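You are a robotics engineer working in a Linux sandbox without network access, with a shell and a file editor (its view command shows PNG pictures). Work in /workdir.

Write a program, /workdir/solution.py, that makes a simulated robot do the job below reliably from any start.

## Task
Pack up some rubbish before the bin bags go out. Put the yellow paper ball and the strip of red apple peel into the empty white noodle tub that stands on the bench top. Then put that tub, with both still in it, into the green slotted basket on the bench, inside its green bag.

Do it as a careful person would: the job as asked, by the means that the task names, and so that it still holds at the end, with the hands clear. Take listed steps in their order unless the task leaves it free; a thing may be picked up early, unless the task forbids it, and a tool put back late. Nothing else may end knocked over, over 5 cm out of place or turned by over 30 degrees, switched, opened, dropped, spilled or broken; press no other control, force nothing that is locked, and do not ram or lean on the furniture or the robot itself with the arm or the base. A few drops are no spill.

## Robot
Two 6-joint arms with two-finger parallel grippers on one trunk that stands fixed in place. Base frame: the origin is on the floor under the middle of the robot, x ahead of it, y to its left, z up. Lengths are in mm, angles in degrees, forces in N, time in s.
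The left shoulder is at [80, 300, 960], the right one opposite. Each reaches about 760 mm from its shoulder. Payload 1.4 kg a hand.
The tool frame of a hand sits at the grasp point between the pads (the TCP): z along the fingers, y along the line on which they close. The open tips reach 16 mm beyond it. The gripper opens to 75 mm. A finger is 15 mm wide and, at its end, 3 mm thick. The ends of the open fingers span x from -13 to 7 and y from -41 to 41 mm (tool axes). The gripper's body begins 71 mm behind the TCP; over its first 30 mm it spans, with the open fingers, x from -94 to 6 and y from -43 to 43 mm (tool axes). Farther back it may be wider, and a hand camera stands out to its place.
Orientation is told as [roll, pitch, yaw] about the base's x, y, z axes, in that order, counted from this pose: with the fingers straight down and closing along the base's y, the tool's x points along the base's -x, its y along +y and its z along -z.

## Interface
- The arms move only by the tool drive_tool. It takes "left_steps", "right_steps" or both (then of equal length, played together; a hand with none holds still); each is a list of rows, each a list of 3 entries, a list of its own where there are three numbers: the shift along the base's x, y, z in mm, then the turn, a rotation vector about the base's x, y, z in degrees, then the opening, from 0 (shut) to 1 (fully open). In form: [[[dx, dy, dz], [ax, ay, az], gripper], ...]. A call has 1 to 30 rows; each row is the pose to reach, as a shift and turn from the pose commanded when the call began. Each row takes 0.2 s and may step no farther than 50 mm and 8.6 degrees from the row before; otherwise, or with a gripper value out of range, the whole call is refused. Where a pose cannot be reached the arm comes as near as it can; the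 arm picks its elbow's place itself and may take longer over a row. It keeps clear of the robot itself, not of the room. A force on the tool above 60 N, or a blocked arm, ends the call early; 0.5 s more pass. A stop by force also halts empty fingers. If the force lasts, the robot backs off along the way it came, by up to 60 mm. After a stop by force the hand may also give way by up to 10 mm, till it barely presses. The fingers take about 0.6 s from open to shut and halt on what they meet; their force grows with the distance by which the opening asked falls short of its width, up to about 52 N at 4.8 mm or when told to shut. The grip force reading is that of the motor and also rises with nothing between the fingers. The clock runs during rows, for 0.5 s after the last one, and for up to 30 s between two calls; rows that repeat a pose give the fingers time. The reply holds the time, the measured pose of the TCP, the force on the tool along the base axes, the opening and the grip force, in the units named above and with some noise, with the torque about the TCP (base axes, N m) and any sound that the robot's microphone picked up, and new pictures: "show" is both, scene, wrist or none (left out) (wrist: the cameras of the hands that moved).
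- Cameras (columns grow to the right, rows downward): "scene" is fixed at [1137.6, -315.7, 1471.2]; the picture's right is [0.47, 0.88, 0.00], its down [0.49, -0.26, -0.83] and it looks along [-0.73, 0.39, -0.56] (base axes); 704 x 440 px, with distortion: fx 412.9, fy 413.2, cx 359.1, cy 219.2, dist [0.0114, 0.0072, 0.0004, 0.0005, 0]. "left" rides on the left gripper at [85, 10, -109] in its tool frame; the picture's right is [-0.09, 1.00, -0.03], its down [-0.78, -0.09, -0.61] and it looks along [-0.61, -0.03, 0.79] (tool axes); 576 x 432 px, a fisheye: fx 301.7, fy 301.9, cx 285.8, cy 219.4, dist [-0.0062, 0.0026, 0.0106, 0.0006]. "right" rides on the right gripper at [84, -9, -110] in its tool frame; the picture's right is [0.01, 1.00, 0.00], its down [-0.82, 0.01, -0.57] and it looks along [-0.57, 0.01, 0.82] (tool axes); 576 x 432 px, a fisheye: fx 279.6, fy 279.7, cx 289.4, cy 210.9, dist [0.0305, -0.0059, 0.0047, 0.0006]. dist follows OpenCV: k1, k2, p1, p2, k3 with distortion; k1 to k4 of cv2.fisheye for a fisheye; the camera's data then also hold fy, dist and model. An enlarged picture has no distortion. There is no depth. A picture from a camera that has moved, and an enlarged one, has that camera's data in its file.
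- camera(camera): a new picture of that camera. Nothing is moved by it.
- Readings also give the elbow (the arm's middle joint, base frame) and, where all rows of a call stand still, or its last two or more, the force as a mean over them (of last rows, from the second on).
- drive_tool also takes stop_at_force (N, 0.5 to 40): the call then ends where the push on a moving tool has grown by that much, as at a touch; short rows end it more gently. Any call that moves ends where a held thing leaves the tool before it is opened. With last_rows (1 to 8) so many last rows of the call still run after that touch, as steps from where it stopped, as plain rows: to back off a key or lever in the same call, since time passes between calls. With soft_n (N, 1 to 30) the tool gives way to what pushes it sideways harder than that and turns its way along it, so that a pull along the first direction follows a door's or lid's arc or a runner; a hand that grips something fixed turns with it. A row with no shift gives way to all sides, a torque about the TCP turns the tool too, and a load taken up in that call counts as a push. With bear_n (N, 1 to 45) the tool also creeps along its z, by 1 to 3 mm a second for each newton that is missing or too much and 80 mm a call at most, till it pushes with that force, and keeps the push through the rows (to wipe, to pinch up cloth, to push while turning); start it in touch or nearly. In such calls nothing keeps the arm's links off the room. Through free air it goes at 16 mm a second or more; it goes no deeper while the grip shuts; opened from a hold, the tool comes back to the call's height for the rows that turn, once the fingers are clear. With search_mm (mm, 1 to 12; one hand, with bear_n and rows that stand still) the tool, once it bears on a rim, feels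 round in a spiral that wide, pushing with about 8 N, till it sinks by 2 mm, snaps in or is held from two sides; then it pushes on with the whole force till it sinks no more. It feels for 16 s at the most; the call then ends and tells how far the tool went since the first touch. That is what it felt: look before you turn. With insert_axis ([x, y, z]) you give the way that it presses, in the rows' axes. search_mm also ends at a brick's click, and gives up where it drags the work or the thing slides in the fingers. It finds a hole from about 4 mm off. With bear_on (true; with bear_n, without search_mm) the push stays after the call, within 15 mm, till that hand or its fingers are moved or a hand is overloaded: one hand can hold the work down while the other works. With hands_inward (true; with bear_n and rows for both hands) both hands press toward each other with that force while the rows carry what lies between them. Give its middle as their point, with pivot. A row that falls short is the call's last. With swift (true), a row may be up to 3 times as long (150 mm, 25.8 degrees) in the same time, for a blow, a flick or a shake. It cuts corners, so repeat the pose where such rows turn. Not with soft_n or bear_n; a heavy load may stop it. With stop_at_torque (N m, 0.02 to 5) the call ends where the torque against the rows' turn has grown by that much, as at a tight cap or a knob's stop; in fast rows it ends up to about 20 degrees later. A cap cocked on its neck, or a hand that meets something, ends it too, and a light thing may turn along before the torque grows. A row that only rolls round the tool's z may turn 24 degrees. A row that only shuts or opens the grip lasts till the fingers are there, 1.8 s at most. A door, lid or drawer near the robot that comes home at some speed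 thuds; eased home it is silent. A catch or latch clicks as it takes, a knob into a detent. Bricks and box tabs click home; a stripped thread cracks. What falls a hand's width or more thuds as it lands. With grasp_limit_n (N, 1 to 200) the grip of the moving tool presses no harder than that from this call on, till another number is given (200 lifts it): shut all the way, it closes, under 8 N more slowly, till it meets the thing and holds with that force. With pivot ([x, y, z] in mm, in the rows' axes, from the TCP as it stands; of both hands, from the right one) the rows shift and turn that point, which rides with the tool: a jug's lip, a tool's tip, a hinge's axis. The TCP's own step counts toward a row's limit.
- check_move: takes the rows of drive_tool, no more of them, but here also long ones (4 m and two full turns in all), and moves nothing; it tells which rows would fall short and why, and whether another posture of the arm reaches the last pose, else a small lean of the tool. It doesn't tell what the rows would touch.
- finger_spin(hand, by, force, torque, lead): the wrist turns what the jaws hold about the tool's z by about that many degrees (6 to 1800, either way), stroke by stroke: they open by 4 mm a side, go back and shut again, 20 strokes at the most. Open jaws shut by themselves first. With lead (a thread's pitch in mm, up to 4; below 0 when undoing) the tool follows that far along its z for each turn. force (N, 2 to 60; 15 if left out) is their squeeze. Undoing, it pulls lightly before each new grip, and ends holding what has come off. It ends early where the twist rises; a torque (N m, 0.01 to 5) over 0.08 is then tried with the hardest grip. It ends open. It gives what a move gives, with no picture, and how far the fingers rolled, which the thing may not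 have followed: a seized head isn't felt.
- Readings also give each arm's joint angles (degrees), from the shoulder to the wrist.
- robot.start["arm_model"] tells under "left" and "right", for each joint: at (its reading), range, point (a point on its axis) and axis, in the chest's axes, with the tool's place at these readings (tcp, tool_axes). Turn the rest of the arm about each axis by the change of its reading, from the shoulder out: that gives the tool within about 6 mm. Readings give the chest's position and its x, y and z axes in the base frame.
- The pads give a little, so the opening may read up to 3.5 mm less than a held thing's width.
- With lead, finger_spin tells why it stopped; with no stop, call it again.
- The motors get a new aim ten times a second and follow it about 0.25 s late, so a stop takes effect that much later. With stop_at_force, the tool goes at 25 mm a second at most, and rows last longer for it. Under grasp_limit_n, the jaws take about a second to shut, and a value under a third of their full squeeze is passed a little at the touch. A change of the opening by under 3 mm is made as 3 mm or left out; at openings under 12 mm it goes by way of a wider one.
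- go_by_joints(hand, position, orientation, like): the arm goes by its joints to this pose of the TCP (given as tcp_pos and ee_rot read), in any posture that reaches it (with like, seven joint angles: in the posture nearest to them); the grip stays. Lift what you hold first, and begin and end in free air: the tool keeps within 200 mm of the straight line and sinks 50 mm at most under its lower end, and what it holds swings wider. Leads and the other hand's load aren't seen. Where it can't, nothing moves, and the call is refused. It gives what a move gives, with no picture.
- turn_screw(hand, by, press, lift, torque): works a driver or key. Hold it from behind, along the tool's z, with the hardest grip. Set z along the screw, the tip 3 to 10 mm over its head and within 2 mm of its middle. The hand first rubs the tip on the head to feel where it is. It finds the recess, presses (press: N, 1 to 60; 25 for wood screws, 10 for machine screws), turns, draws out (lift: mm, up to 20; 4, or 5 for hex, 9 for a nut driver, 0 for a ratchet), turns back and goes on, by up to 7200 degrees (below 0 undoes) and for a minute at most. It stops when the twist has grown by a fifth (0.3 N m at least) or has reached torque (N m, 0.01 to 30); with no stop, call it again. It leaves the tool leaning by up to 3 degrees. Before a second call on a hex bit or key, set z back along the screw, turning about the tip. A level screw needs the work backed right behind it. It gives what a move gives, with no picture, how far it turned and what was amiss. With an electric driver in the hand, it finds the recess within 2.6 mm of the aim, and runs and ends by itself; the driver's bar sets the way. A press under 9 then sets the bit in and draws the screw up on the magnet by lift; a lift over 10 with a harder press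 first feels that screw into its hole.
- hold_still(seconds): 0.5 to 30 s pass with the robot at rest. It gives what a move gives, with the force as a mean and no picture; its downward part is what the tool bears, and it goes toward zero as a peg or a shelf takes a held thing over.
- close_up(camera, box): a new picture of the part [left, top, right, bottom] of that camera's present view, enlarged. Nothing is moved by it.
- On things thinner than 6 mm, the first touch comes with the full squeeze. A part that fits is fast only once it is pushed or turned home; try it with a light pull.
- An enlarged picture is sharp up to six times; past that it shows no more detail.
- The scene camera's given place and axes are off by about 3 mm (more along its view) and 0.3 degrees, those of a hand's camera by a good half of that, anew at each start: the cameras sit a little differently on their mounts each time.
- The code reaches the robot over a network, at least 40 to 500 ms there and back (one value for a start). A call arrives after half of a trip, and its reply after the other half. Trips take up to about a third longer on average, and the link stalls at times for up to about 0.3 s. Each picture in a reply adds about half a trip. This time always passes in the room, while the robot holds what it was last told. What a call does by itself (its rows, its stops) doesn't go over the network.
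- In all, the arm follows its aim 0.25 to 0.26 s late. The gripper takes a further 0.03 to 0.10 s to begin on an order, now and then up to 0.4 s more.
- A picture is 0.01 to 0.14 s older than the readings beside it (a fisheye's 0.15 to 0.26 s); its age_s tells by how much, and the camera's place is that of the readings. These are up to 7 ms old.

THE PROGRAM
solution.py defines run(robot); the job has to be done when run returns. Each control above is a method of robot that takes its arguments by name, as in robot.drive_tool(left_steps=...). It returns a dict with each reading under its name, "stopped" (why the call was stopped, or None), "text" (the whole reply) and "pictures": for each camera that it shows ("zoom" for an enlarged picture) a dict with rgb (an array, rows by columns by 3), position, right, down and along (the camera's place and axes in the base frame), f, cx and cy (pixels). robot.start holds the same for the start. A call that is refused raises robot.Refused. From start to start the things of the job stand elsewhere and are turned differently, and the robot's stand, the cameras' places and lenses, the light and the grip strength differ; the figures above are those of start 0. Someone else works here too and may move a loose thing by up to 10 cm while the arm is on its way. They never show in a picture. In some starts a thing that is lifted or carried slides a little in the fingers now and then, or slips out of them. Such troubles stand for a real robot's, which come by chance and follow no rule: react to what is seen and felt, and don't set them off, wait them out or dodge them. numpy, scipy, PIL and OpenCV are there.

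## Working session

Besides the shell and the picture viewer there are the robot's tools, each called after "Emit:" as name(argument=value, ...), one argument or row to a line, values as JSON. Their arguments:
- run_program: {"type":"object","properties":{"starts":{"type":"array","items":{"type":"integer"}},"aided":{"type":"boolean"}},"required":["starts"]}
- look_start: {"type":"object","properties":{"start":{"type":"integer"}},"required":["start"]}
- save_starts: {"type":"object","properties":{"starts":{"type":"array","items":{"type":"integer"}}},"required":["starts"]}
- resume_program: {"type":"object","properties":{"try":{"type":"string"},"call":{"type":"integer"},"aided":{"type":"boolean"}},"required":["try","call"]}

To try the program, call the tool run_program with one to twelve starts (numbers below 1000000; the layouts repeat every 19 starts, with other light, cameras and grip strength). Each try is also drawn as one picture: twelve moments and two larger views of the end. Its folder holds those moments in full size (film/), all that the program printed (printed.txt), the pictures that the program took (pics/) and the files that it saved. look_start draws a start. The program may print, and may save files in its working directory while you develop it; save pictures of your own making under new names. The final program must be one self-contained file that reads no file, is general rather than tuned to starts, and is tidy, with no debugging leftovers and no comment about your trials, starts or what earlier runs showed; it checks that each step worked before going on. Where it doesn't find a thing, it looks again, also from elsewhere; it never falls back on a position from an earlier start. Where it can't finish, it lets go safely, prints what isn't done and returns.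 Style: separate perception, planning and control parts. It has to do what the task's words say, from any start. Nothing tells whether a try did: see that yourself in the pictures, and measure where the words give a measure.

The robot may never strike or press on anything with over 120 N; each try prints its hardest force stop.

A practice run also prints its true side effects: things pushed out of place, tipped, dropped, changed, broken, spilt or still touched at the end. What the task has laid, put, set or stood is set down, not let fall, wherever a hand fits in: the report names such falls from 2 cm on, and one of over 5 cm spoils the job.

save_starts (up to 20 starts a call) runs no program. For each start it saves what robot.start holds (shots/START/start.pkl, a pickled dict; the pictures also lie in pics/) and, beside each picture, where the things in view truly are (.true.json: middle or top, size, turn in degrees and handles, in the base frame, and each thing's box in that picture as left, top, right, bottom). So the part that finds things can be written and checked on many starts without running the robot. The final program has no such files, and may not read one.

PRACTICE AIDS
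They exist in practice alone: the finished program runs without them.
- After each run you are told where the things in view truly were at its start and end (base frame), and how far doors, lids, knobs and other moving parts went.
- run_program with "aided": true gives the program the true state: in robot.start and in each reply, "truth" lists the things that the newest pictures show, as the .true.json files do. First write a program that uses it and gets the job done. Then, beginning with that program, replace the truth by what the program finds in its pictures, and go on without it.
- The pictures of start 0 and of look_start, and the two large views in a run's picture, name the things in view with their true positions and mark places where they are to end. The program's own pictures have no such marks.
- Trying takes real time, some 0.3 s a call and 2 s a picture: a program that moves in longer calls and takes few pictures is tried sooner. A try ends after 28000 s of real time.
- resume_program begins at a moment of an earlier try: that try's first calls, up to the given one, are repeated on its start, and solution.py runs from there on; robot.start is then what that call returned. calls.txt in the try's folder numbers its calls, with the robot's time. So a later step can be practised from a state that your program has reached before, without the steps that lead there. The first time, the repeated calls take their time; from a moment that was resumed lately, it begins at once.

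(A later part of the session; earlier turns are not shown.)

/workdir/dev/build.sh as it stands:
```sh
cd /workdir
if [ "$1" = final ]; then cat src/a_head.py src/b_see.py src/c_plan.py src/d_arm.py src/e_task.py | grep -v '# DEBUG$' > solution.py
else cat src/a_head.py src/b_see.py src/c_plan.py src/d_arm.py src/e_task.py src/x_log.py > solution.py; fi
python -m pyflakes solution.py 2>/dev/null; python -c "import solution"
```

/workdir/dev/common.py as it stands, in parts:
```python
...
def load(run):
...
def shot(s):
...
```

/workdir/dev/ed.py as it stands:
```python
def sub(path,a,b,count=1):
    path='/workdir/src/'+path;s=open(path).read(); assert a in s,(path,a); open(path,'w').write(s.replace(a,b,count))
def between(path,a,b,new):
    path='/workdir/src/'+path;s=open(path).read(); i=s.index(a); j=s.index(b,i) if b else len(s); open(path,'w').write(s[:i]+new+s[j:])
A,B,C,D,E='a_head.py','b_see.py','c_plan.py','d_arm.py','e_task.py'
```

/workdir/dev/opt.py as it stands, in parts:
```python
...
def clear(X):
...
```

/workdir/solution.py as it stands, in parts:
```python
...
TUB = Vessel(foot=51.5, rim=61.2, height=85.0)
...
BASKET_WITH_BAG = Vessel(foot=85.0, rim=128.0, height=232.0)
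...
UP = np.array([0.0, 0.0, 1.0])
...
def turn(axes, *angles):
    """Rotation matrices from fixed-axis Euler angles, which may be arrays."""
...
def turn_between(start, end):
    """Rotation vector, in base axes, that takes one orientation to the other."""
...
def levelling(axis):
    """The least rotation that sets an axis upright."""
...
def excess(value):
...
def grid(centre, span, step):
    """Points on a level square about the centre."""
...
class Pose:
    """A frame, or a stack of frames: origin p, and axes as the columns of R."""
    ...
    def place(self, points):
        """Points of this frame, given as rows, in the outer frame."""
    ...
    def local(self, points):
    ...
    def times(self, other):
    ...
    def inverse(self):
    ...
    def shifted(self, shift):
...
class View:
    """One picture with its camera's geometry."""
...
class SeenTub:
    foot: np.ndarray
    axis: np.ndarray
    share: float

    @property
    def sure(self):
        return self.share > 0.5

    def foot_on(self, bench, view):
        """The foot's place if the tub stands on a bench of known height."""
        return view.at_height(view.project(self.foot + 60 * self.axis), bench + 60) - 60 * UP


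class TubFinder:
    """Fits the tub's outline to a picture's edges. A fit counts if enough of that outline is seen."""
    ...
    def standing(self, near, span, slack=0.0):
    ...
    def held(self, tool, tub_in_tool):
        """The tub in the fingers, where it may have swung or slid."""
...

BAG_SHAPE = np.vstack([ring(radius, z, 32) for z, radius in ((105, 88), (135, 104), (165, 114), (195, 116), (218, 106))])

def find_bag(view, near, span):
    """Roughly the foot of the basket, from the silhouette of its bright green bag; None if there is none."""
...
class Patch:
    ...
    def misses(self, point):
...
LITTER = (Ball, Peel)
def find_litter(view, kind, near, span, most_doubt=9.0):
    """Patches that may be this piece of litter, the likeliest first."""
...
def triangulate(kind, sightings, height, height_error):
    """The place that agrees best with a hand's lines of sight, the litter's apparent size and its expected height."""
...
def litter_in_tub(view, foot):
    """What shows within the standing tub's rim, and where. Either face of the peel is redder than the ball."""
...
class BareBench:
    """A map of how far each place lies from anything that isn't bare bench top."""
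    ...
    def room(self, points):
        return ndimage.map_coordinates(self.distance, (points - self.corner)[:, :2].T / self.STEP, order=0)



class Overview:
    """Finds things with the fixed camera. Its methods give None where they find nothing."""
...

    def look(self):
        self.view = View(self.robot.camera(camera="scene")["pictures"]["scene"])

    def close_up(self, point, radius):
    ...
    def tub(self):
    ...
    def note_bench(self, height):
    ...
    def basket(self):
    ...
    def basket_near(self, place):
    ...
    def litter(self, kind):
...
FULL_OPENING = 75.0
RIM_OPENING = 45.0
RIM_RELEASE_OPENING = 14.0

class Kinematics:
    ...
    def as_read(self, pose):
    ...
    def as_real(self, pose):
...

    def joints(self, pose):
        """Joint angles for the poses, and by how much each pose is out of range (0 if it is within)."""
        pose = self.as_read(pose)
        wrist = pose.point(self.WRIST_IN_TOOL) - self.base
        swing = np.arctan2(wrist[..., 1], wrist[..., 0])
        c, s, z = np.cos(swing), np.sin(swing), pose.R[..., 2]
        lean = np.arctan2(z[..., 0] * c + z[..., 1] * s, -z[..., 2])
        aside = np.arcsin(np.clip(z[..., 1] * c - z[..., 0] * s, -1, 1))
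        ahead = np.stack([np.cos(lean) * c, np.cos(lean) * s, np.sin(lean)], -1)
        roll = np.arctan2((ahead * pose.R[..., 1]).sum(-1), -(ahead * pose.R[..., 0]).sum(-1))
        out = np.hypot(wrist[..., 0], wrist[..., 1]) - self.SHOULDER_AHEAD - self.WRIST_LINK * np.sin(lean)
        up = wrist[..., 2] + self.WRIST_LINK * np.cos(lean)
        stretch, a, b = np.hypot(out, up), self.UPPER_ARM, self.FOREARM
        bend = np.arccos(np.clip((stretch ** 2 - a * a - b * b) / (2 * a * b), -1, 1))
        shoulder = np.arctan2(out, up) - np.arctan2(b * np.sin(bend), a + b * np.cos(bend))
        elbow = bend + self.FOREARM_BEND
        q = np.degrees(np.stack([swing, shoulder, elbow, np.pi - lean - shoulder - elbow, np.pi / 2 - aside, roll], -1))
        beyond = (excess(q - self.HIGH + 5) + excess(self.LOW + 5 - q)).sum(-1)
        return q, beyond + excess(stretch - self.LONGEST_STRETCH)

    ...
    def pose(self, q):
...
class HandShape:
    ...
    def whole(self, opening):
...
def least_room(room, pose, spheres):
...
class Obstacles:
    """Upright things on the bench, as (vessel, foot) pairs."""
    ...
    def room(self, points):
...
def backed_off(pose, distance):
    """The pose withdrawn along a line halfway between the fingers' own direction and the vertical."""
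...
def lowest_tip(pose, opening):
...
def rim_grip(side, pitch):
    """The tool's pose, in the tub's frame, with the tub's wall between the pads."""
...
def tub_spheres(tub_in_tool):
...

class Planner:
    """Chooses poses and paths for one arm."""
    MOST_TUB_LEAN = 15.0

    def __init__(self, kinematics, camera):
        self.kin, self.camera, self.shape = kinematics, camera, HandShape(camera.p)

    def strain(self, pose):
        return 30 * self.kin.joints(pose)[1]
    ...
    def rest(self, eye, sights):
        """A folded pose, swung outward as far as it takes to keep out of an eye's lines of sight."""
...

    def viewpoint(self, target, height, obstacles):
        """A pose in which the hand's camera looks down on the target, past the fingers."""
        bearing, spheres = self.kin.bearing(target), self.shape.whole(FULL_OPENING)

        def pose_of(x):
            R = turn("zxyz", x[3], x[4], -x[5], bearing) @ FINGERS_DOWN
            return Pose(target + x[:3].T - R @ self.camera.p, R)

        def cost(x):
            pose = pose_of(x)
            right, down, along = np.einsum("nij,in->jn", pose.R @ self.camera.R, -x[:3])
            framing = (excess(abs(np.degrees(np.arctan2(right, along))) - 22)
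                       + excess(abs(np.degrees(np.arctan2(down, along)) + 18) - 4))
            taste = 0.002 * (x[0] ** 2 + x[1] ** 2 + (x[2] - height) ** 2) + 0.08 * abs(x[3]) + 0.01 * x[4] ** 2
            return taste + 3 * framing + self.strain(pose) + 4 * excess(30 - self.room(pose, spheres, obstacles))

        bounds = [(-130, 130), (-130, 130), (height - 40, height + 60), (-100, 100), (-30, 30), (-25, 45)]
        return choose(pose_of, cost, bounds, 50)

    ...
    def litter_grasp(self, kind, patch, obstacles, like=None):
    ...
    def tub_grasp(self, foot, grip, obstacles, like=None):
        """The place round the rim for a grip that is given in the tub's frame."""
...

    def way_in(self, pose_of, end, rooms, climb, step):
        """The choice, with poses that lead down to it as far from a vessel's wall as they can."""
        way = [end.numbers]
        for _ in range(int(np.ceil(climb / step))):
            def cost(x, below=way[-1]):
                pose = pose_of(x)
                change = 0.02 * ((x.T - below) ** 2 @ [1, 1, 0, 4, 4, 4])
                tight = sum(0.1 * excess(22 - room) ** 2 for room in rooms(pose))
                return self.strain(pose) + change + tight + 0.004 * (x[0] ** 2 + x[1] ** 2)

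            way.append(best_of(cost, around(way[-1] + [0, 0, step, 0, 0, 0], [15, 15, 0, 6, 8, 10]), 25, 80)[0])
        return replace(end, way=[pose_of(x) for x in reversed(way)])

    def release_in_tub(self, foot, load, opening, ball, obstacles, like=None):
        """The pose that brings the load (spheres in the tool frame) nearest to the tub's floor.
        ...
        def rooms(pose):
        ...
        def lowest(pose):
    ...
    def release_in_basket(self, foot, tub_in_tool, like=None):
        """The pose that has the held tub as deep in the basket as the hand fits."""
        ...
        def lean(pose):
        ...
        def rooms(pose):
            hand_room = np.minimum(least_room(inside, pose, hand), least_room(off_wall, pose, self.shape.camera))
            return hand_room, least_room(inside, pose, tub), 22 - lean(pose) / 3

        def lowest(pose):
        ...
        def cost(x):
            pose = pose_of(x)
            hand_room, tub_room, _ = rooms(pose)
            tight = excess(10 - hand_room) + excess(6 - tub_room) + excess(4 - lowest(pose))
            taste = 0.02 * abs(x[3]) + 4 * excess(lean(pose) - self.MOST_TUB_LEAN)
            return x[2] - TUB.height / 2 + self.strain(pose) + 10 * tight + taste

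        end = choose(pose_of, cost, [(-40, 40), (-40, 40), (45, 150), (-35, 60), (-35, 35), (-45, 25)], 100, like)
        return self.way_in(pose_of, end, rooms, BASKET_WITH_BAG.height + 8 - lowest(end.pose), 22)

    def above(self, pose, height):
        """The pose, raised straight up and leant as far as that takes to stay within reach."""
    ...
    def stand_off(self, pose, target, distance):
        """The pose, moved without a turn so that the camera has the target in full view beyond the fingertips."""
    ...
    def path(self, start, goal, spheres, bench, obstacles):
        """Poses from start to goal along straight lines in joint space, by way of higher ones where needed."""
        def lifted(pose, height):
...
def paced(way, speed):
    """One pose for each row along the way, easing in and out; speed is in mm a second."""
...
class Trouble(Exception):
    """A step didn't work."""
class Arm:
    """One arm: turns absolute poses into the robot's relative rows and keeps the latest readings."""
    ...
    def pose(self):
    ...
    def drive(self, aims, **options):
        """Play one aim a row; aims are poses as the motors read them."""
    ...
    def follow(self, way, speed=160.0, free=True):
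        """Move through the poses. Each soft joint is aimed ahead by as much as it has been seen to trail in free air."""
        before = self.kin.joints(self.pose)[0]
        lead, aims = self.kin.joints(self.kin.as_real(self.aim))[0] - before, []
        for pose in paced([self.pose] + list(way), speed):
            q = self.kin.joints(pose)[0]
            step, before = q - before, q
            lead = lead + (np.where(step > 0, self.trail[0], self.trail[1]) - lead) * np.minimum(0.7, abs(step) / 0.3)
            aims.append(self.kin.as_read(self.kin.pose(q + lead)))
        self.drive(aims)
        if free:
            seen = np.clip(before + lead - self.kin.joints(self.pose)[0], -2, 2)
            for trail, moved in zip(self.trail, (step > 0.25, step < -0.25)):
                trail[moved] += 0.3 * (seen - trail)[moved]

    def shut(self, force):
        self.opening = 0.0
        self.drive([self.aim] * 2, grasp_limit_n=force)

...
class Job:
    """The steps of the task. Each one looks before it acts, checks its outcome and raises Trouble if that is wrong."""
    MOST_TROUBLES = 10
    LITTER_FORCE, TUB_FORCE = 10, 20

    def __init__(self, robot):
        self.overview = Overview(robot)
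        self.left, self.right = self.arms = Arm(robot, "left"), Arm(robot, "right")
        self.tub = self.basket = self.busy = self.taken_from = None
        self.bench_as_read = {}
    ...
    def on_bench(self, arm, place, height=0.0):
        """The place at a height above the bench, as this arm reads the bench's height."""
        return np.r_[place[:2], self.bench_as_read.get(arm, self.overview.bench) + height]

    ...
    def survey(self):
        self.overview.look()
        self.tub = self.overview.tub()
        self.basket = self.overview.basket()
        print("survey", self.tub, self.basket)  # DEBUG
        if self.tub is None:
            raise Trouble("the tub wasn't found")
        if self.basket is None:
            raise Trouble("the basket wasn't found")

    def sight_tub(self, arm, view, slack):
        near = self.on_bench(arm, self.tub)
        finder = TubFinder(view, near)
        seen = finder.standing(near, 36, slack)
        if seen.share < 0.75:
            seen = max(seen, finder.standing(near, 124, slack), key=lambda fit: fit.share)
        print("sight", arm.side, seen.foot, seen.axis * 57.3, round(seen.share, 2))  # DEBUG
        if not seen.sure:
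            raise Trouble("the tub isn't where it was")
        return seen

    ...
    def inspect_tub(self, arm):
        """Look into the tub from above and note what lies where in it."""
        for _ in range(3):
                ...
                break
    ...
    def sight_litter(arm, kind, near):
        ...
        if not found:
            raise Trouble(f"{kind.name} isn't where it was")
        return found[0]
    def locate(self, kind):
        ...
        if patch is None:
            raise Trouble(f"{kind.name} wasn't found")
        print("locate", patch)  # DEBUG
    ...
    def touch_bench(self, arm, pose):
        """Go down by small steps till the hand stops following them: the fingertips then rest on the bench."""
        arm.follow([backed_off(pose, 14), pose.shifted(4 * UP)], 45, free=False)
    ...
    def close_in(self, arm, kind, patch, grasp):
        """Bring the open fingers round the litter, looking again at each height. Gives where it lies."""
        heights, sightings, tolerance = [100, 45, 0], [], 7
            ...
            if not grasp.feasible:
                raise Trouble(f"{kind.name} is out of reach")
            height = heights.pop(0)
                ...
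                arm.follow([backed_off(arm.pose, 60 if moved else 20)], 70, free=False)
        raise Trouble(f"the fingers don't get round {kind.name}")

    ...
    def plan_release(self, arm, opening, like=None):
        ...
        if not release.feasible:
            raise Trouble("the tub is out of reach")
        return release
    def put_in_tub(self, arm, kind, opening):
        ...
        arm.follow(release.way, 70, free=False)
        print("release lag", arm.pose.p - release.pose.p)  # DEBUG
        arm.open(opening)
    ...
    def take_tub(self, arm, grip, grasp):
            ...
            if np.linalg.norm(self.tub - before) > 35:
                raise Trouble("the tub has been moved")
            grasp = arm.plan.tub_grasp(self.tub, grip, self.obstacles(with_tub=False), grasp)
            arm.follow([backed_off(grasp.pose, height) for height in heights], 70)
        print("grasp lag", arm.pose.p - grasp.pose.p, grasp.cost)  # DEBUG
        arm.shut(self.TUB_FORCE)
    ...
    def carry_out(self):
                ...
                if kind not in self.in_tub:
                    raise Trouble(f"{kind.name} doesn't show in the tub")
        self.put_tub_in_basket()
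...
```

View /workdir/view/a.png

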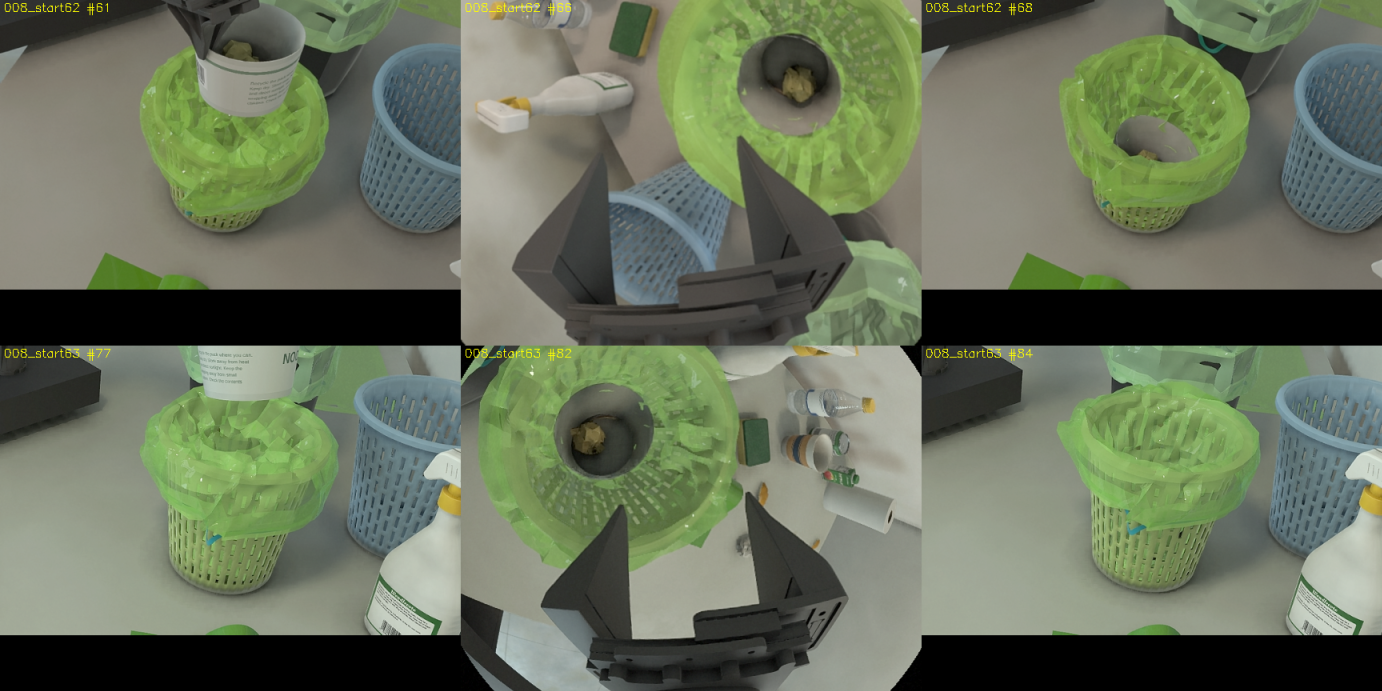

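View /workdir/shots/33/pics/000_scene.png

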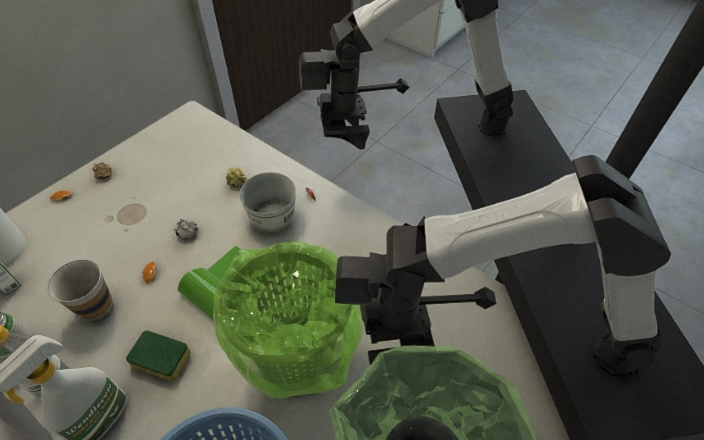

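```bash
cd /workdir && cp -r src old/src_v1 && cd dev && python - <<'X'
from ed import *
# ---- control
sub(D,'''    def look(self):''','''    @property
    def joints(self):
        return self.kin.joints(self.pose)[0]

    @property
    def lead(self):
        """How far each joint is aimed ahead of where it is."""
        return self.kin.joints(self.kin.as_real(self.aim))[0] - self.joints

    def look(self):''')
sub(D,'''        before = self.kin.joints(self.pose)[0]
        lead, aims = self.kin.joints(self.kin.as_real(self.aim))[0] - before, []
''','''        before, lead, aims = self.joints, self.lead, []
''')
sub(D,'''before + lead - self.kin.joints(self.pose)[0]''','''before + lead - self.joints''')
between(D,'''    def shut(self''',None,'''    def settle(self, goal):
        """Creep onto a nearby pose, with too little lead rather than too much, so as not to overshoot it."""
        wanted = self.kin.joints(goal)[0]
        for _ in range(3):
            if np.linalg.norm(goal.p - self.pose.p) < 3.5:
                break
            missing = wanted - self.joints
            lead = np.sign(missing) * np.clip(np.sign(missing) * self.lead, 0.6 * abs(self.trail).min(0), 1.5)
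            aim = np.where(abs(missing) > 0.15, wanted + lead, self.joints + self.lead)
            self.drive(paced([self.aim, self.kin.as_read(self.kin.pose(aim))], 60))

    def shut(self, force):
        self.opening = 0.0
        self.drive([self.aim] * 2, grasp_limit_n=force)

    def open(self, opening):
        """Let go. Fingers that meet something on their way out give way again with the next move."""
        self.opening, self.load = min(opening, FULL_OPENING), np.empty((0, 4))
        self.drive([self.aim] * 2)
        if self.width < self.opening - 1.5:
            self.opening = self.width - 4
''')
# ---- planning tidy
sub(C,'''    def way_in(self, pose_of, end, rooms, climb, step):
        """The choice, with poses that lead down to it as far from a vessel's wall as they can."""''','''    def way_in(self, pose_of, end, rooms, climb, step, dislike=lambda pose: 0):
        """The choice, with poses that lead down to it as far from a vessel's wall as they can."""''')
sub(C,'''change + tight + 0.004''','''change + tight + dislike(pose) + 0.004''')
sub(C,'''least_room(inside, pose, tub), 22 - lean(pose) / 3''','''least_room(inside, pose, tub)''')
sub(C,'''hand_room, tub_room, _ = rooms(pose)''','''hand_room, tub_room = rooms(pose)''')
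sub(C,'''        return self.way_in(pose_of, end, rooms, BASKET_WITH_BAG.height + 8 - lowest(end.pose), 22)
''','''        climb = BASKET_WITH_BAG.height + 8 - lowest(end.pose)
        return self.way_in(pose_of, end, rooms, climb, 22, lambda pose: 0.011 * lean(pose) ** 2)
''')
sub(C,'''    def way_in(self''','''    def rim_grasp(self, foot, obstacles):
        """A grip on the tub's rim, as upright as the arm's reach allows, and its place."""
        for pitch in RIM_PITCHES:
            options = [(grip, self.tub_grasp(foot, grip, obstacles)) for grip in (rim_grip(1, pitch), rim_grip(-1, pitch))]
            grip, grasp = min(options, key=lambda option: option[1].cost)
            if grasp.feasible:
                break
        return grip, grasp

    def way_in(self''')
sub(C,'''RIM_OPENING = 45.0
''','''RIM_PITCHES = (19, 28)
RIM_OPENING = 45.0
''')
X
cd /workdir; sh dev/build.sh; cat > dev/reloc.py <<'X'
from common import *
import solution as S,time
ims=[]
for s in map(int,sys.argv[1:]):
    d,T=shot(s);v=S.View(d['pictures']['scene']);b=T['tub']['foot_top_z'][0];tr=np.array(T['tub']['centre'][:2]+[b]);bk=np.array(T['basket']['centre'][:2]+[b])
    class Rb: start=d
    L,R=S.Arm(Rb,'left'),S.Arm(Rb,'right');ob=S.Obstacles([(S.BASKET_WITH_BAG,bk)])
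    print(s,tr,bk,'right',[round(R.plan.tub_grasp(tr,S.rim_grip(sd,p),ob).cost) for p in(19,28,37) for sd in (1,-1)])
    B=S.BareBench(v,tr)
    for y in range(60,-141,-20):
        print(y,' | '.join(f"{min(999,min(L.plan.tub_grasp(np.array([x,y,b]),S.rim_grip(sd,19),ob).cost for sd in(1,-1))):3.0f} {B.room(np.array([[x,y,b]]))[0]:3.0f}" for x in range(420,581,20)))
X
python dev/reloc.py 33 14
```

```text
33 [ 619. -183.  759.] [595. 167. 759.] right [1, 1, 0, 0, 0, 0]
60   0   0 |   0   0 |   0   0 |   0   0 |   0   0 |   0   0 |   0   0 |  39   0 | 333   0
40   0   0 |   0   0 |   0   0 |   0   0 |   0   0 |   0   0 |   0   0 |   5   0 | 201   0
20   0   0 |   0   0 |   0   0 |   0   0 |   0   0 |   0   0 |   0   0 |   1   0 | 476   0
0   0   0 |   0   0 |   0   0 |   0   0 |   0   0 |   0   0 |   1   0 |   8   0 | 991   0
-20   0   0 |   0   0 |   0   0 |   0   0 |   0   0 |   0   0 |   1   0 | 217   0 | 999   0
-40   0   0 |   0   0 |   0   0 |   0   0 |   0   0 |   1   0 |   1   0 | 906   0 | 999   0
-60   0   9 |   0   9 |   0   6 |   0   0 |   1   0 |   1   0 | 269   0 | 999   0 | 999   0
-80   0  25 |   0  28 |   0  24 |   1  14 |   1   0 |  68   0 | 999   0 | 999   0 | 999   0
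-100   0  45 |   0  48 |   1  43 |   1  28 |   4  14 | 882   4 | 999   0 | 999   0 | 999   0
-120   0  52 |   1  68 |   1  57 |   2  43 | 770  30 | 999  23 | 999   6 | 999   0 | 999   0
-140   1  45 |   1  49 |   5  56 | 770  57 | 999  38 | 999  20 | 999   0 | 999   0 | 999  16
14 [ 619. -183.  759.] [595. 167. 759.] right [1, 1, 0, 0, 0, 0]
60   0 104 |   0  91 |   0  79 |   0  67 |   0  54 |   0  43 |   0  29 |  38  17 | 333   8
40   0 119 |   0 107 |   0  94 |   0  82 |   0  70 |   0  57 |   0  45 |   5  34 | 149  28
20   0 135 |   0 122 |   0 110 |   0  98 |   0  85 |   0  73 |   0  61 |   1  52 | 375  48
0   0 142 |   0 139 |   0 126 |   0 113 |   0 101 |   0  89 |   1  79 |   2  59 | 922  41
-20   0 130 |   0 144 |   0 142 |   0 129 |   0 116 |   0  96 |   1  76 | 159  56 | 999  36
-40   0 116 |   0 130 |   0 144 |   0 136 |   0 116 |   1  96 |   1  76 | 827  56 | 999  36
-60   0 102 |   0 116 |   0 130 |   0 138 |   1 118 |   1  99 | 240  80 | 999  61 | 999  43
-80   0  88 |   0 102 |   0 116 |   1 132 |   1 124 |  64 106 | 999  88 | 999  70 | 999  54
-100   0  74 |   0  88 |   1 104 |   1 119 |   3 132 | 879 115 | 999  98 | 999  80 | 999  61
-120   0  60 |   1  76 |   1  91 |   2 107 | 766 112 | 999 115 | 999 104 | 999  85 | 999  66
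-140   1  48 |   1  63 |   4  79 | 767  93 | 999  92 | 999  95 | 999 102 | 999  93 | 999  77
```

```bash
cd /workdir && cat > src/e_task.py <<'X'


@dataclass
class Hold:
    """What the fingers have closed on: where they took it, the opening that frees it and, for the tub, how it sits."""
    kind: type
    taken_from: Pose
    opening: float
    tub_in_tool: Pose = None


class Job:
    """The steps of the task. Each one looks before it acts, checks its outcome and raises Trouble if that is wrong."""
    LITTER_FORCE, TUB_FORCE = 10, 20

    def __init__(self, robot):
        self.overview = Overview(robot)
        self.right, self.left = self.arms = Arm(robot, "right"), Arm(robot, "left")
        self.basket = find_bag(self.overview.view, self.overview.middle, self.overview.WORK_SPAN)
        self.tub = self.hold = None
        self.busy = self.left
        self.bench_as_read = {}
        self.in_tub, self.lifted, self.released = {}, set(), set()
        self.tub_in_basket = False

    # Moving about

    def obstacles(self, with_tub=True):
        solids = [(BASKET_WITH_BAG, self.basket), (TUB, self.tub if with_tub else None)]
        return Obstacles([solid for solid in solids if solid[1] is not None])

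    def on_bench(self, arm, place, height=0.0):
        """The place at a height above the bench, as this arm reads the bench's height."""
        return np.r_[place[:2], self.bench_as_read.get(arm, self.overview.bench) + height]

    def travel(self, arm, goal):
        if self.busy is not arm:
            self.park()
        self.busy = arm
        carries_tub = self.hold is not None and self.hold.kind is TubWall
        spheres = np.vstack([arm.plan.shape.whole(arm.opening), arm.load])
        way = arm.plan.path(arm.pose, goal, spheres, self.overview.bench, self.obstacles(not carries_tub))
        arm.follow(way, 110 if carries_tub else 160)

    def rise(self, arm, height):
        missing = self.overview.bench + height - arm.pose.p[2]
        if missing > 10:
            arm.follow([arm.plan.above(arm.pose, part * missing) for part in (0.25, 0.5, 0.75, 1)], 100)

    def park(self):
        """Fold the working arm away, out of the other's way and of the fixed camera's sight."""
        if self.busy:
            sights = [self.overview.middle] + [foot + 100 * UP for _, foot in self.obstacles().solids]
            self.travel(self.busy, self.busy.plan.rest(self.overview.view.pose.p, sights))
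        self.busy = None

    def check_hold(self, arm):
        if not self.holds(arm):
            raise Trouble(f"{self.hold.kind.name} isn't in the fingers")

    def holds(self, arm):
        return self.hold is not None and self.hold.kind.held_widths[0] < arm.width < self.hold.kind.held_widths[1]

    def let_go(self, arm):
        opening, self.hold = self.hold.opening, None
        arm.open(opening)

    # Looking

    def search(self, find):
        """Look over the bench with the hands' cameras till the finder gives something; None if it never does."""
        for arm in self.arms:
            for pose, near in arm.plan.lookouts(self.overview.bench):
                self.travel(arm, pose)
                found = find(arm.look(), near)
                print("search", near, found)  # DEBUG
                if found is not None:
                    return found
        return None

    def survey(self):
        """Find the basket and the tub."""
        self.park()
        self.overview.look()
        self.tub, self.basket = self.overview.tub(), self.overview.basket()
        print("survey", self.tub, self.basket)  # DEBUG
        if self.basket is None:
            self.basket = self.search(lambda view, near: find_bag(view, near, 250))
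        if self.basket is None:
            raise Trouble("the basket wasn't found")
        if self.tub is None:
            self.tub = self.search(find_tub)
        if self.tub is None:
            raise Trouble("the tub wasn't found")

    def sight_tub(self, arm, view, slack):
        near = self.on_bench(arm, self.tub)
        finder = TubFinder(view, near)
        seen = finder.standing(near, 36, slack)
        if seen.share < 0.75:
            seen = max(seen, finder.standing(near, 124, slack), key=lambda fit: fit.share)
        print("sight", arm.side, seen.foot, seen.axis * 57.3, round(seen.share, 2))  # DEBUG
        if not seen.sure:
            raise Trouble("the tub isn't where it was")
        return seen

    def gauge_by_tub(self, arm, pose_at):
        """Find the tub from a stand-off to a pose at it. As the tub stands upright on the bench, it also tells
        how the hand is really turned and how high the arm reads the bench."""
        for _ in range(3):
            choice, expected = pose_at(), self.on_bench(arm, self.tub)
            self.travel(arm, arm.plan.stand_off(choice.pose, expected + 55 * UP, 260))
            seen = self.sight_tub(arm, arm.look(), 7)
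            righting = levelling(seen.axis)
            arm.kin.skew = righting @ arm.kin.skew
            self.tub = arm.pose.p + righting @ (seen.foot - arm.pose.p)
            print("   foot", self.tub, "skew", turn_between(np.eye(3), arm.kin.skew))  # DEBUG
            if np.linalg.norm(self.tub - expected) < 30:
                self.bench_as_read[arm] = self.tub[2]
                self.overview.note_bench(self.tub[2])
                return pose_at(choice)
        raise Trouble("the tub's place is in doubt")

    def confirm_tub(self, arm):
        """Check from close by that the tub's rim is still where it was; gives the small shift that is seen."""
        seen = self.sight_tub(arm, arm.look(), 2)
        shift = seen.foot + TUB.height * (seen.axis - UP) - self.on_bench(arm, self.tub)
        print("   shift", shift)  # DEBUG
        if np.linalg.norm(shift[:2]) > 20:
            raise Trouble("the tub has been moved")
        return shift

    def inspect_tub(self):
        """Look into the tub from above and note what lies where in it."""
        for _ in range(3):
            for arm in sorted(self.arms, key=lambda arm: arm is not self.busy):
                aimed_at = self.on_bench(arm, self.tub)
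                viewpoint = arm.plan.viewpoint(aimed_at, 280, self.obstacles())
                if viewpoint.feasible:
                    break
            self.travel(arm, viewpoint.pose)
            view = arm.look()
            self.tub = self.sight_tub(arm, view, 1).foot
            if np.linalg.norm(self.tub - aimed_at) < 35:
                break
        self.in_tub = {kind: place - self.tub for kind, place in litter_in_tub(view, self.tub).items()}
        print("in tub", {k.name: v for k, v in self.in_tub.items()})  # DEBUG

    @staticmethod
    def sight_litter(arm, kind, near):
        found = find_litter(arm.look(), kind, near, 150, 14)
        print("sight", kind.name, found[:2])  # DEBUG
        if not found:
            raise Trouble(f"{kind.name} isn't where it was")
        return found[0]

    def locate(self, kind):
        """The litter on the bench; None if no camera shows it."""
        self.overview.look()
        patch = self.overview.litter(kind)
        if patch is None and self.busy:
            self.park()
            return self.locate(kind)
        lift = kind.middle_height * UP
        patch = patch or self.search(lambda view, near: next(iter(find_litter(view, kind, near + lift, 350, 5)), None))
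        print("locate", patch)  # DEBUG
        return patch

    # The litter

    def touch_bench(self, arm, pose):
        """Go down by small steps till the hand stops following them: the fingertips then rest on the bench."""
        arm.follow([backed_off(pose, 14), pose.shifted(4 * UP)], 45, free=False)
        for depth in (2, 8, 14, 20):
            before = arm.pose.p[2]
            arm.follow([pose.shifted(-depth * UP)], 45, free=False)
            print("touch", depth, before - pose.p[2], arm.pose.p - pose.p)  # DEBUG
            if before - arm.pose.p[2] < 3 and arm.pose.p[2] > pose.p[2] - depth + 3:
                break
        self.bench_as_read[arm] = lowest_tip(arm.pose, arm.opening)

    def close_in(self, arm, kind, patch, grasp):
        """Bring the open fingers round the litter, looking again at each height. Gives where it lies."""
        heights, sightings, tolerance = [100, 45, 0], [], 7
        for _ in range(12):
            print("grasp", patch.middle, grasp.numbers, grasp.cost)  # DEBUG
            if not grasp.feasible:
                raise Trouble(f"{kind.name} is out of reach")
            height = heights.pop(0)
            touching = height == 0 and kind is Peel
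            if height == 100:
                self.travel(arm, backed_off(grasp.pose, height))
            elif touching:
                self.touch_bench(arm, grasp.pose)
            else:
                start = 0.7 * np.linalg.norm(arm.pose.p - grasp.pose.p) + 0.3 * height
                arm.follow([backed_off(grasp.pose, start), backed_off(grasp.pose, height)], 70, free=height > 0)
            seen = self.sight_litter(arm, kind, patch.middle)
            sightings = sightings + [seen] if seen.misses(patch.middle) < 14 else [seen]
            level = self.on_bench(arm, seen.middle, kind.middle_height)[2]
            before, patch = patch, replace(seen, middle=triangulate(kind, sightings, level, 1.5 if touching else 7))
            print("in tool", arm.pose.local(patch.middle))  # DEBUG
            moved = kind.moved(before, patch)
            grasp = arm.plan.litter_grasp(kind, patch, self.obstacles(), None if moved else grasp)
            if moved:
                heights = [100, 45, 0]
            elif height == 0:
                if np.linalg.norm(grasp.pose.p - arm.pose.p) < tolerance:
                    return patch
                heights, tolerance = [0], tolerance + 4
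            if height == 0:
                arm.follow([backed_off(arm.pose, 60 if moved else 20)], 70, free=False)
        raise Trouble(f"the fingers don't get round {kind.name}")

    def pick_up(self, kind, patch):
        for arm in self.arms:
            patch.middle = self.on_bench(arm, patch.middle, kind.middle_height)
            grasp = arm.plan.litter_grasp(kind, patch, self.obstacles())
            if grasp.feasible:
                break
        arm.opening = kind.opening
        patch = self.close_in(arm, kind, patch, grasp)
        arm.shut(self.LITTER_FORCE)
        arm.load, self.hold = kind.load(arm.pose, patch), Hold(kind, arm.pose, arm.width + 6)
        self.check_hold(arm)
        self.lifted.add(kind)
        self.released.discard(kind)
        arm.follow([backed_off(arm.pose, 80)], 100, free=False)
        self.check_hold(arm)
        return arm

    def put_in_tub(self, arm, kind):
        opening = self.hold.opening

        def plan(like=None):
            foot = self.on_bench(arm, self.tub)
            ball = foot + self.in_tub[Ball] if Ball in self.in_tub else None
            choice = arm.plan.release_in_tub(foot, arm.load, opening, ball, self.obstacles(with_tub=False), like)
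            print("release", choice.numbers, choice.cost)  # DEBUG
            if not choice.feasible:
                raise Trouble("the tub is out of reach")
            return choice

        release = self.gauge_by_tub(arm, plan)
        arm.follow(release.way[:1], 100)
        self.confirm_tub(arm)
        self.check_hold(arm)
        arm.follow(release.way[1:-1], 70, free=False)
        arm.settle(release.pose)
        print("release lag", arm.pose.p - release.pose.p)  # DEBUG
        self.let_go(arm)
        self.released.add(kind)
        arm.follow([release.way[-2]], 70, free=False)
        arm.open(opening + 12)
        arm.opening = arm.width - 4
        arm.follow(release.way[-3::-1], 100, free=False)

    def bin_litter(self, kind):
        patch = self.locate(kind)
        if patch is None and kind is Peel and kind in self.released:
            self.in_tub[Peel] = self.in_tub[Ball]
            print("The peel was let go in the tub and shows nowhere else: taking it to lie under the ball.")
            return
        if patch is None:
            raise Trouble(f"{kind.name} wasn't found")
        self.put_in_tub(self.pick_up(kind, patch), kind)
        self.inspect_tub()

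    # The tub

    def take_tub(self, arm, grip):
        def plan(like=None):
            return arm.plan.tub_grasp(self.on_bench(arm, self.tub), grip, self.obstacles(with_tub=False), like)

        arm.opening = RIM_OPENING
        grasp = self.gauge_by_tub(arm, plan)
        if not grasp.feasible:
            raise Trouble("the tub is out of reach")
        arm.follow([backed_off(grasp.pose, height) for height in (55, 35)], 100)
        pose = grasp.pose.shifted(np.clip(self.confirm_tub(arm), -6, 6) / 2)
        arm.follow([backed_off(pose, height) for height in (24, 8)], 70)
        arm.settle(pose)
        print("grasp lag", arm.pose.p - pose.p, grasp.cost)  # DEBUG
        arm.shut(self.TUB_FORCE)
        self.hold = Hold(TubWall, arm.pose, RIM_RELEASE_OPENING, grip.inverse())
        self.check_hold(arm)
        self.lifted.add(TubWall)
        arm.follow([arm.plan.above(pose, 40)], 70)
        self.sight_held_tub(arm)

    def sight_held_tub(self, arm):
        """Note how the tub sits in the fingers now."""
        self.check_hold(arm)
        expected = arm.pose.times(self.hold.tub_in_tool)
        seen = TubFinder(arm.look(), expected.p).held(arm.pose, self.hold.tub_in_tool)
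        print("held", seen.foot - expected.p, (seen.axis - expected.R[:, 2]) * 57.3, round(seen.share, 2))  # DEBUG
        if seen.sure:
            self.hold.tub_in_tool = arm.pose.inverse().times(Pose(seen.foot, levelling(seen.axis).T))
        arm.load = tub_spheres(self.hold.tub_in_tool)

    def set_down(self, arm, pose):
        self.travel(arm, backed_off(pose, 50))
        arm.follow([backed_off(pose, 10)], 60, free=False)
        arm.settle(pose)
        opening = self.hold.opening + 20
        self.let_go(arm)
        arm.open(opening)
        arm.follow([backed_off(pose, 60)], 70, free=False)

    def set_tub_down(self, arm, place):
        foot, grip = self.on_bench(arm, place), self.hold.tub_in_tool.inverse()
        self.set_down(arm, arm.plan.tub_grasp(foot, grip, self.obstacles(with_tub=False)).pose)
        self.tub = foot

    def bring_tub_near(self, arm):
        """Stand the tub on a bare place that both arms reach."""
        spot = shared_spot(self.tub, BareBench(self.overview.view, self.tub), [a.kin for a in self.arms])
        print("spot", spot)  # DEBUG
        self.take_tub(arm, arm.plan.rim_grasp(self.on_bench(arm, self.tub), self.obstacles(with_tub=False))[0])
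        self.set_tub_down(arm, spot)
        self.survey()

    def carry_over_basket(self, arm):
        """Hold the tub over the basket, looking at both again. Gives the way down."""
        release = None
        for _ in range(3):
            release = arm.plan.release_in_basket(self.basket, self.hold.tub_in_tool)
            if not release.feasible:
                raise Trouble("the basket is out of reach")
            self.travel(arm, release.way[0])
            self.sight_held_tub(arm)
            before, seen = self.basket, self.overview.basket_near(self.basket)
            print("basket", before, seen)  # DEBUG
            self.basket = before if seen is None else seen
            if np.linalg.norm(self.basket - before) < 20:
                self.basket = (self.basket + before) / 2
                release = arm.plan.release_in_basket(self.basket, self.hold.tub_in_tool, release)
                print("end", release.numbers, release.cost)  # DEBUG
                if release.feasible:
                    return release
        raise Trouble("the tub can't be lined up with the basket")

    def put_tub_in_basket(self):
        arm = self.left
        self.survey()
        grip, grasp = arm.plan.rim_grasp(self.on_bench(arm, self.tub), self.obstacles(with_tub=False))
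        if not grasp.feasible:
            self.bring_tub_near(self.right)
            grip, _ = arm.plan.rim_grasp(self.on_bench(arm, self.tub), self.obstacles(with_tub=False))
        self.take_tub(arm, grip)
        release = self.carry_over_basket(arm)
        arm.follow(release.way, 50, free=False)
        print("end lag", arm.pose.p - release.pose.p)  # DEBUG
        self.let_go(arm)
        self.tub = None
        arm.follow(release.way[-2::-1], 80, free=False)

    def inspect_basket(self):
        """Look into the basket from above and note whether the tub is in it."""
        arm, floor = self.left, self.basket + 20 * UP
        arm.opening = FULL_OPENING
        self.travel(arm, arm.plan.viewpoint(floor + 60 * UP, 330, self.obstacles()).pose)
        view = arm.look()
        seen = TubFinder(view, floor).standing(floor, 48, 12)
        print("in basket", seen.foot - self.basket, seen.axis * 57.3, seen.share, list(litter_in_tub(view, seen.foot)))  # DEBUG
        self.tub_in_basket = seen.sure
        self.park()

    # The whole

    def stand_back(self):
        """Put down what the working hand holds, and lift that hand clear."""
        arm = self.busy
        if arm is None:
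            return
        by_basket = self.basket is None or np.linalg.norm((arm.pose.p - self.basket)[:2]) < 320
        if self.hold and not self.holds(arm):
            self.let_go(arm)
        if self.hold and np.linalg.norm(arm.pose.p - self.hold.taken_from.p) < 15:
            self.let_go(arm)
        self.rise(arm, (340 if self.hold else 290) if by_basket and arm is self.left else 150)
        if self.hold and self.hold.kind is TubWall:
            self.set_tub_down(arm, self.tub)
        elif self.hold:
            self.set_down(arm, self.hold.taken_from)

    def carry_out(self):
        """Do what is still to do."""
        if TubWall in self.lifted and self.basket is not None:
            self.inspect_basket()
        if self.tub_in_basket:
            return
        self.survey()
        if self.lifted:
            self.inspect_tub()
        for kind in LITTER:
            if kind not in self.in_tub:
                self.bin_litter(kind)
            if kind not in self.in_tub:
                raise Trouble(f"{kind.name} doesn't show in the tub")
        self.put_tub_in_basket()
        self.inspect_basket()
        self.overview.close_up(self.basket + 120 * UP, 190)  # DEBUG
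        if not self.tub_in_basket:
            raise Trouble("the tub doesn't show in the basket")

    def left_undone(self):
        return ([f"{kind.name} isn't in the tub" for kind in LITTER if kind not in self.in_tub]
                + ["the tub isn't in the basket"] * (not self.tub_in_basket))


MOST_ATTEMPTS = 6


def run(robot):
    job = Job(robot)
    job.left.open(0.0)
    for attempt in range(MOST_ATTEMPTS + 1):
        try:
            job.stand_back()
            if attempt < MOST_ATTEMPTS:
                job.carry_out()
            job.park()
            break
        except (Trouble, robot.Refused) as trouble:
            print("TROUBLE", trouble)
    if job.hold:
        job.let_go(job.busy)
    print("Not done: " + "; ".join(job.left_undone()) if job.left_undone() else "Done.")
X
cd dev && python - <<'X'
from ed import *
sub(B,'''BAG_SHAPE =''','''def find_tub(view, near):
    """Roughly the foot of the tub that stands on the bench about a place; None if there is none."""
    seen = TubFinder(view, near).standing(near, 180, 4)
    return seen.foot_on(near[2], view) if seen.share > 0.65 and abs(seen.foot[2] - near[2]) < 50 else None


BAG_SHAPE =''')
sub(B,'''order=0)



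class Overview''','''order=0)


class Overview''')
sub(C,'''    def viewpoint(self''','''    def lookouts(self, bench):
        """High poses from which the hand's camera sees the bench, each with the place in the middle of its sight."""
        inward = -np.sign(self.kin.base[1])
        for swing, shoulder, elbow in ((35, 10, 60), (0, 10, 60), (0, -15, 90), (50, -15, 90)):
            pose = self.kin.pose(np.array([swing * inward, shoulder, elbow, 82, 90, 0], float))
            eye = pose.times(self.camera)
            sight = eye.R @ turn("x", 21) @ UP
            yield pose, eye.p + sight * (bench - eye.p[2]) / sight[2]

    def viewpoint(self''')
sub(C,'''class Planner:''','''def shared_spot(foot, bare, kinematics):
    """A place for the tub, near where it is, that is bare and well within the reach of both arms."""
    spots = grid(foot, 300, 10)
    beyond = sum(excess(kin.reach(spots) - 540) for kin in kinematics)
    return spots[(0.1 * np.linalg.norm(spots - foot, axis=1) + excess(90 - bare.room(spots)) + 3 * beyond).argmin()]


class Planner:''')
sub(C,'''    def joints(self, pose):''','''    def reach(self, points):
        return np.linalg.norm((points - self.base)[..., :2], axis=-1)

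    def joints(self, pose):''')
X
cd ..; sh dev/build.sh; python - <<'X'
import sys;sys.path.insert(0,'dev')
from common import *
import solution as S
d,T=shot(14)
class Rb: start=d
for h in('left','right'):
    a=S.Arm(Rb,h)
    for p,n in a.plan.lookouts(760): print(h,p.p,p.R[:,2],p.times(a.camera).p,n)
X
```

```text
left [ 346.5   99.6 1127.4] [ 0.4 -0.3 -0.9] [ 247.7  173.3 1183.5] [590.  -65.8 760. ]
left [ 409.7  300.1 1127.4] [ 0.5  0.  -0.9] [ 286.5  303.8 1183.5] [704.1 304.3 760. ]
left [ 286.4  300.1 1098.1] [ 0.4  0.  -0.9] [ 168.6  303.8 1164.6] [503.3 304.2 760. ]
left [ 205.6  126.8 1098.1] [ 0.3 -0.3 -0.9] [ 132.7  219.5 1164.6] [348.2 -36.6 760. ]
right [ 346.5  -99.4 1127.4] [ 0.4  0.3 -0.9] [ 249.7 -176.6 1181. ] [616.7  81.5 760. ]
right [ 409.7 -299.9 1127.4] [ 0.5  0.  -0.9] [ 286.1 -307.6 1181. ] [ 734.9 -306.7  760. ]
right [ 286.4 -299.9 1098.1] [ 0.4  0.  -0.9] [ 167.9 -307.6 1162.2] [ 527.9 -306.8  760. ]
right [ 205.6 -126.6 1098.1] [ 0.3  0.3 -0.9] [ 135.3 -222.3 1162.2] [366.1  53.9 760. ]
```

```bash
cd /workdir/dev && python - <<'X'
from ed import *
between(E,'''        by_basket = self.basket is None''','''    def carry_out''','''        if self.hold and not (self.holds(arm) and np.linalg.norm(arm.pose.p - self.hold.taken_from.p) > 15):
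            self.let_go(arm)
        if self.hold and self.hold.kind is TubWall:
            if np.linalg.norm((arm.pose.p - self.basket)[:2]) < BASKET_WITH_BAG.rim:
                self.rise(arm, BASKET_WITH_BAG.height + TUB.height + 15)
            self.set_tub_down(arm, self.tub)
        elif self.hold:
            self.rise(arm, 150)
            self.set_down(arm, self.hold.taken_from)
        self.rise(arm, 290 if arm is self.left else 150)

''')
X
cd ..; sh dev/build.sh
```

```text
(no output)
```

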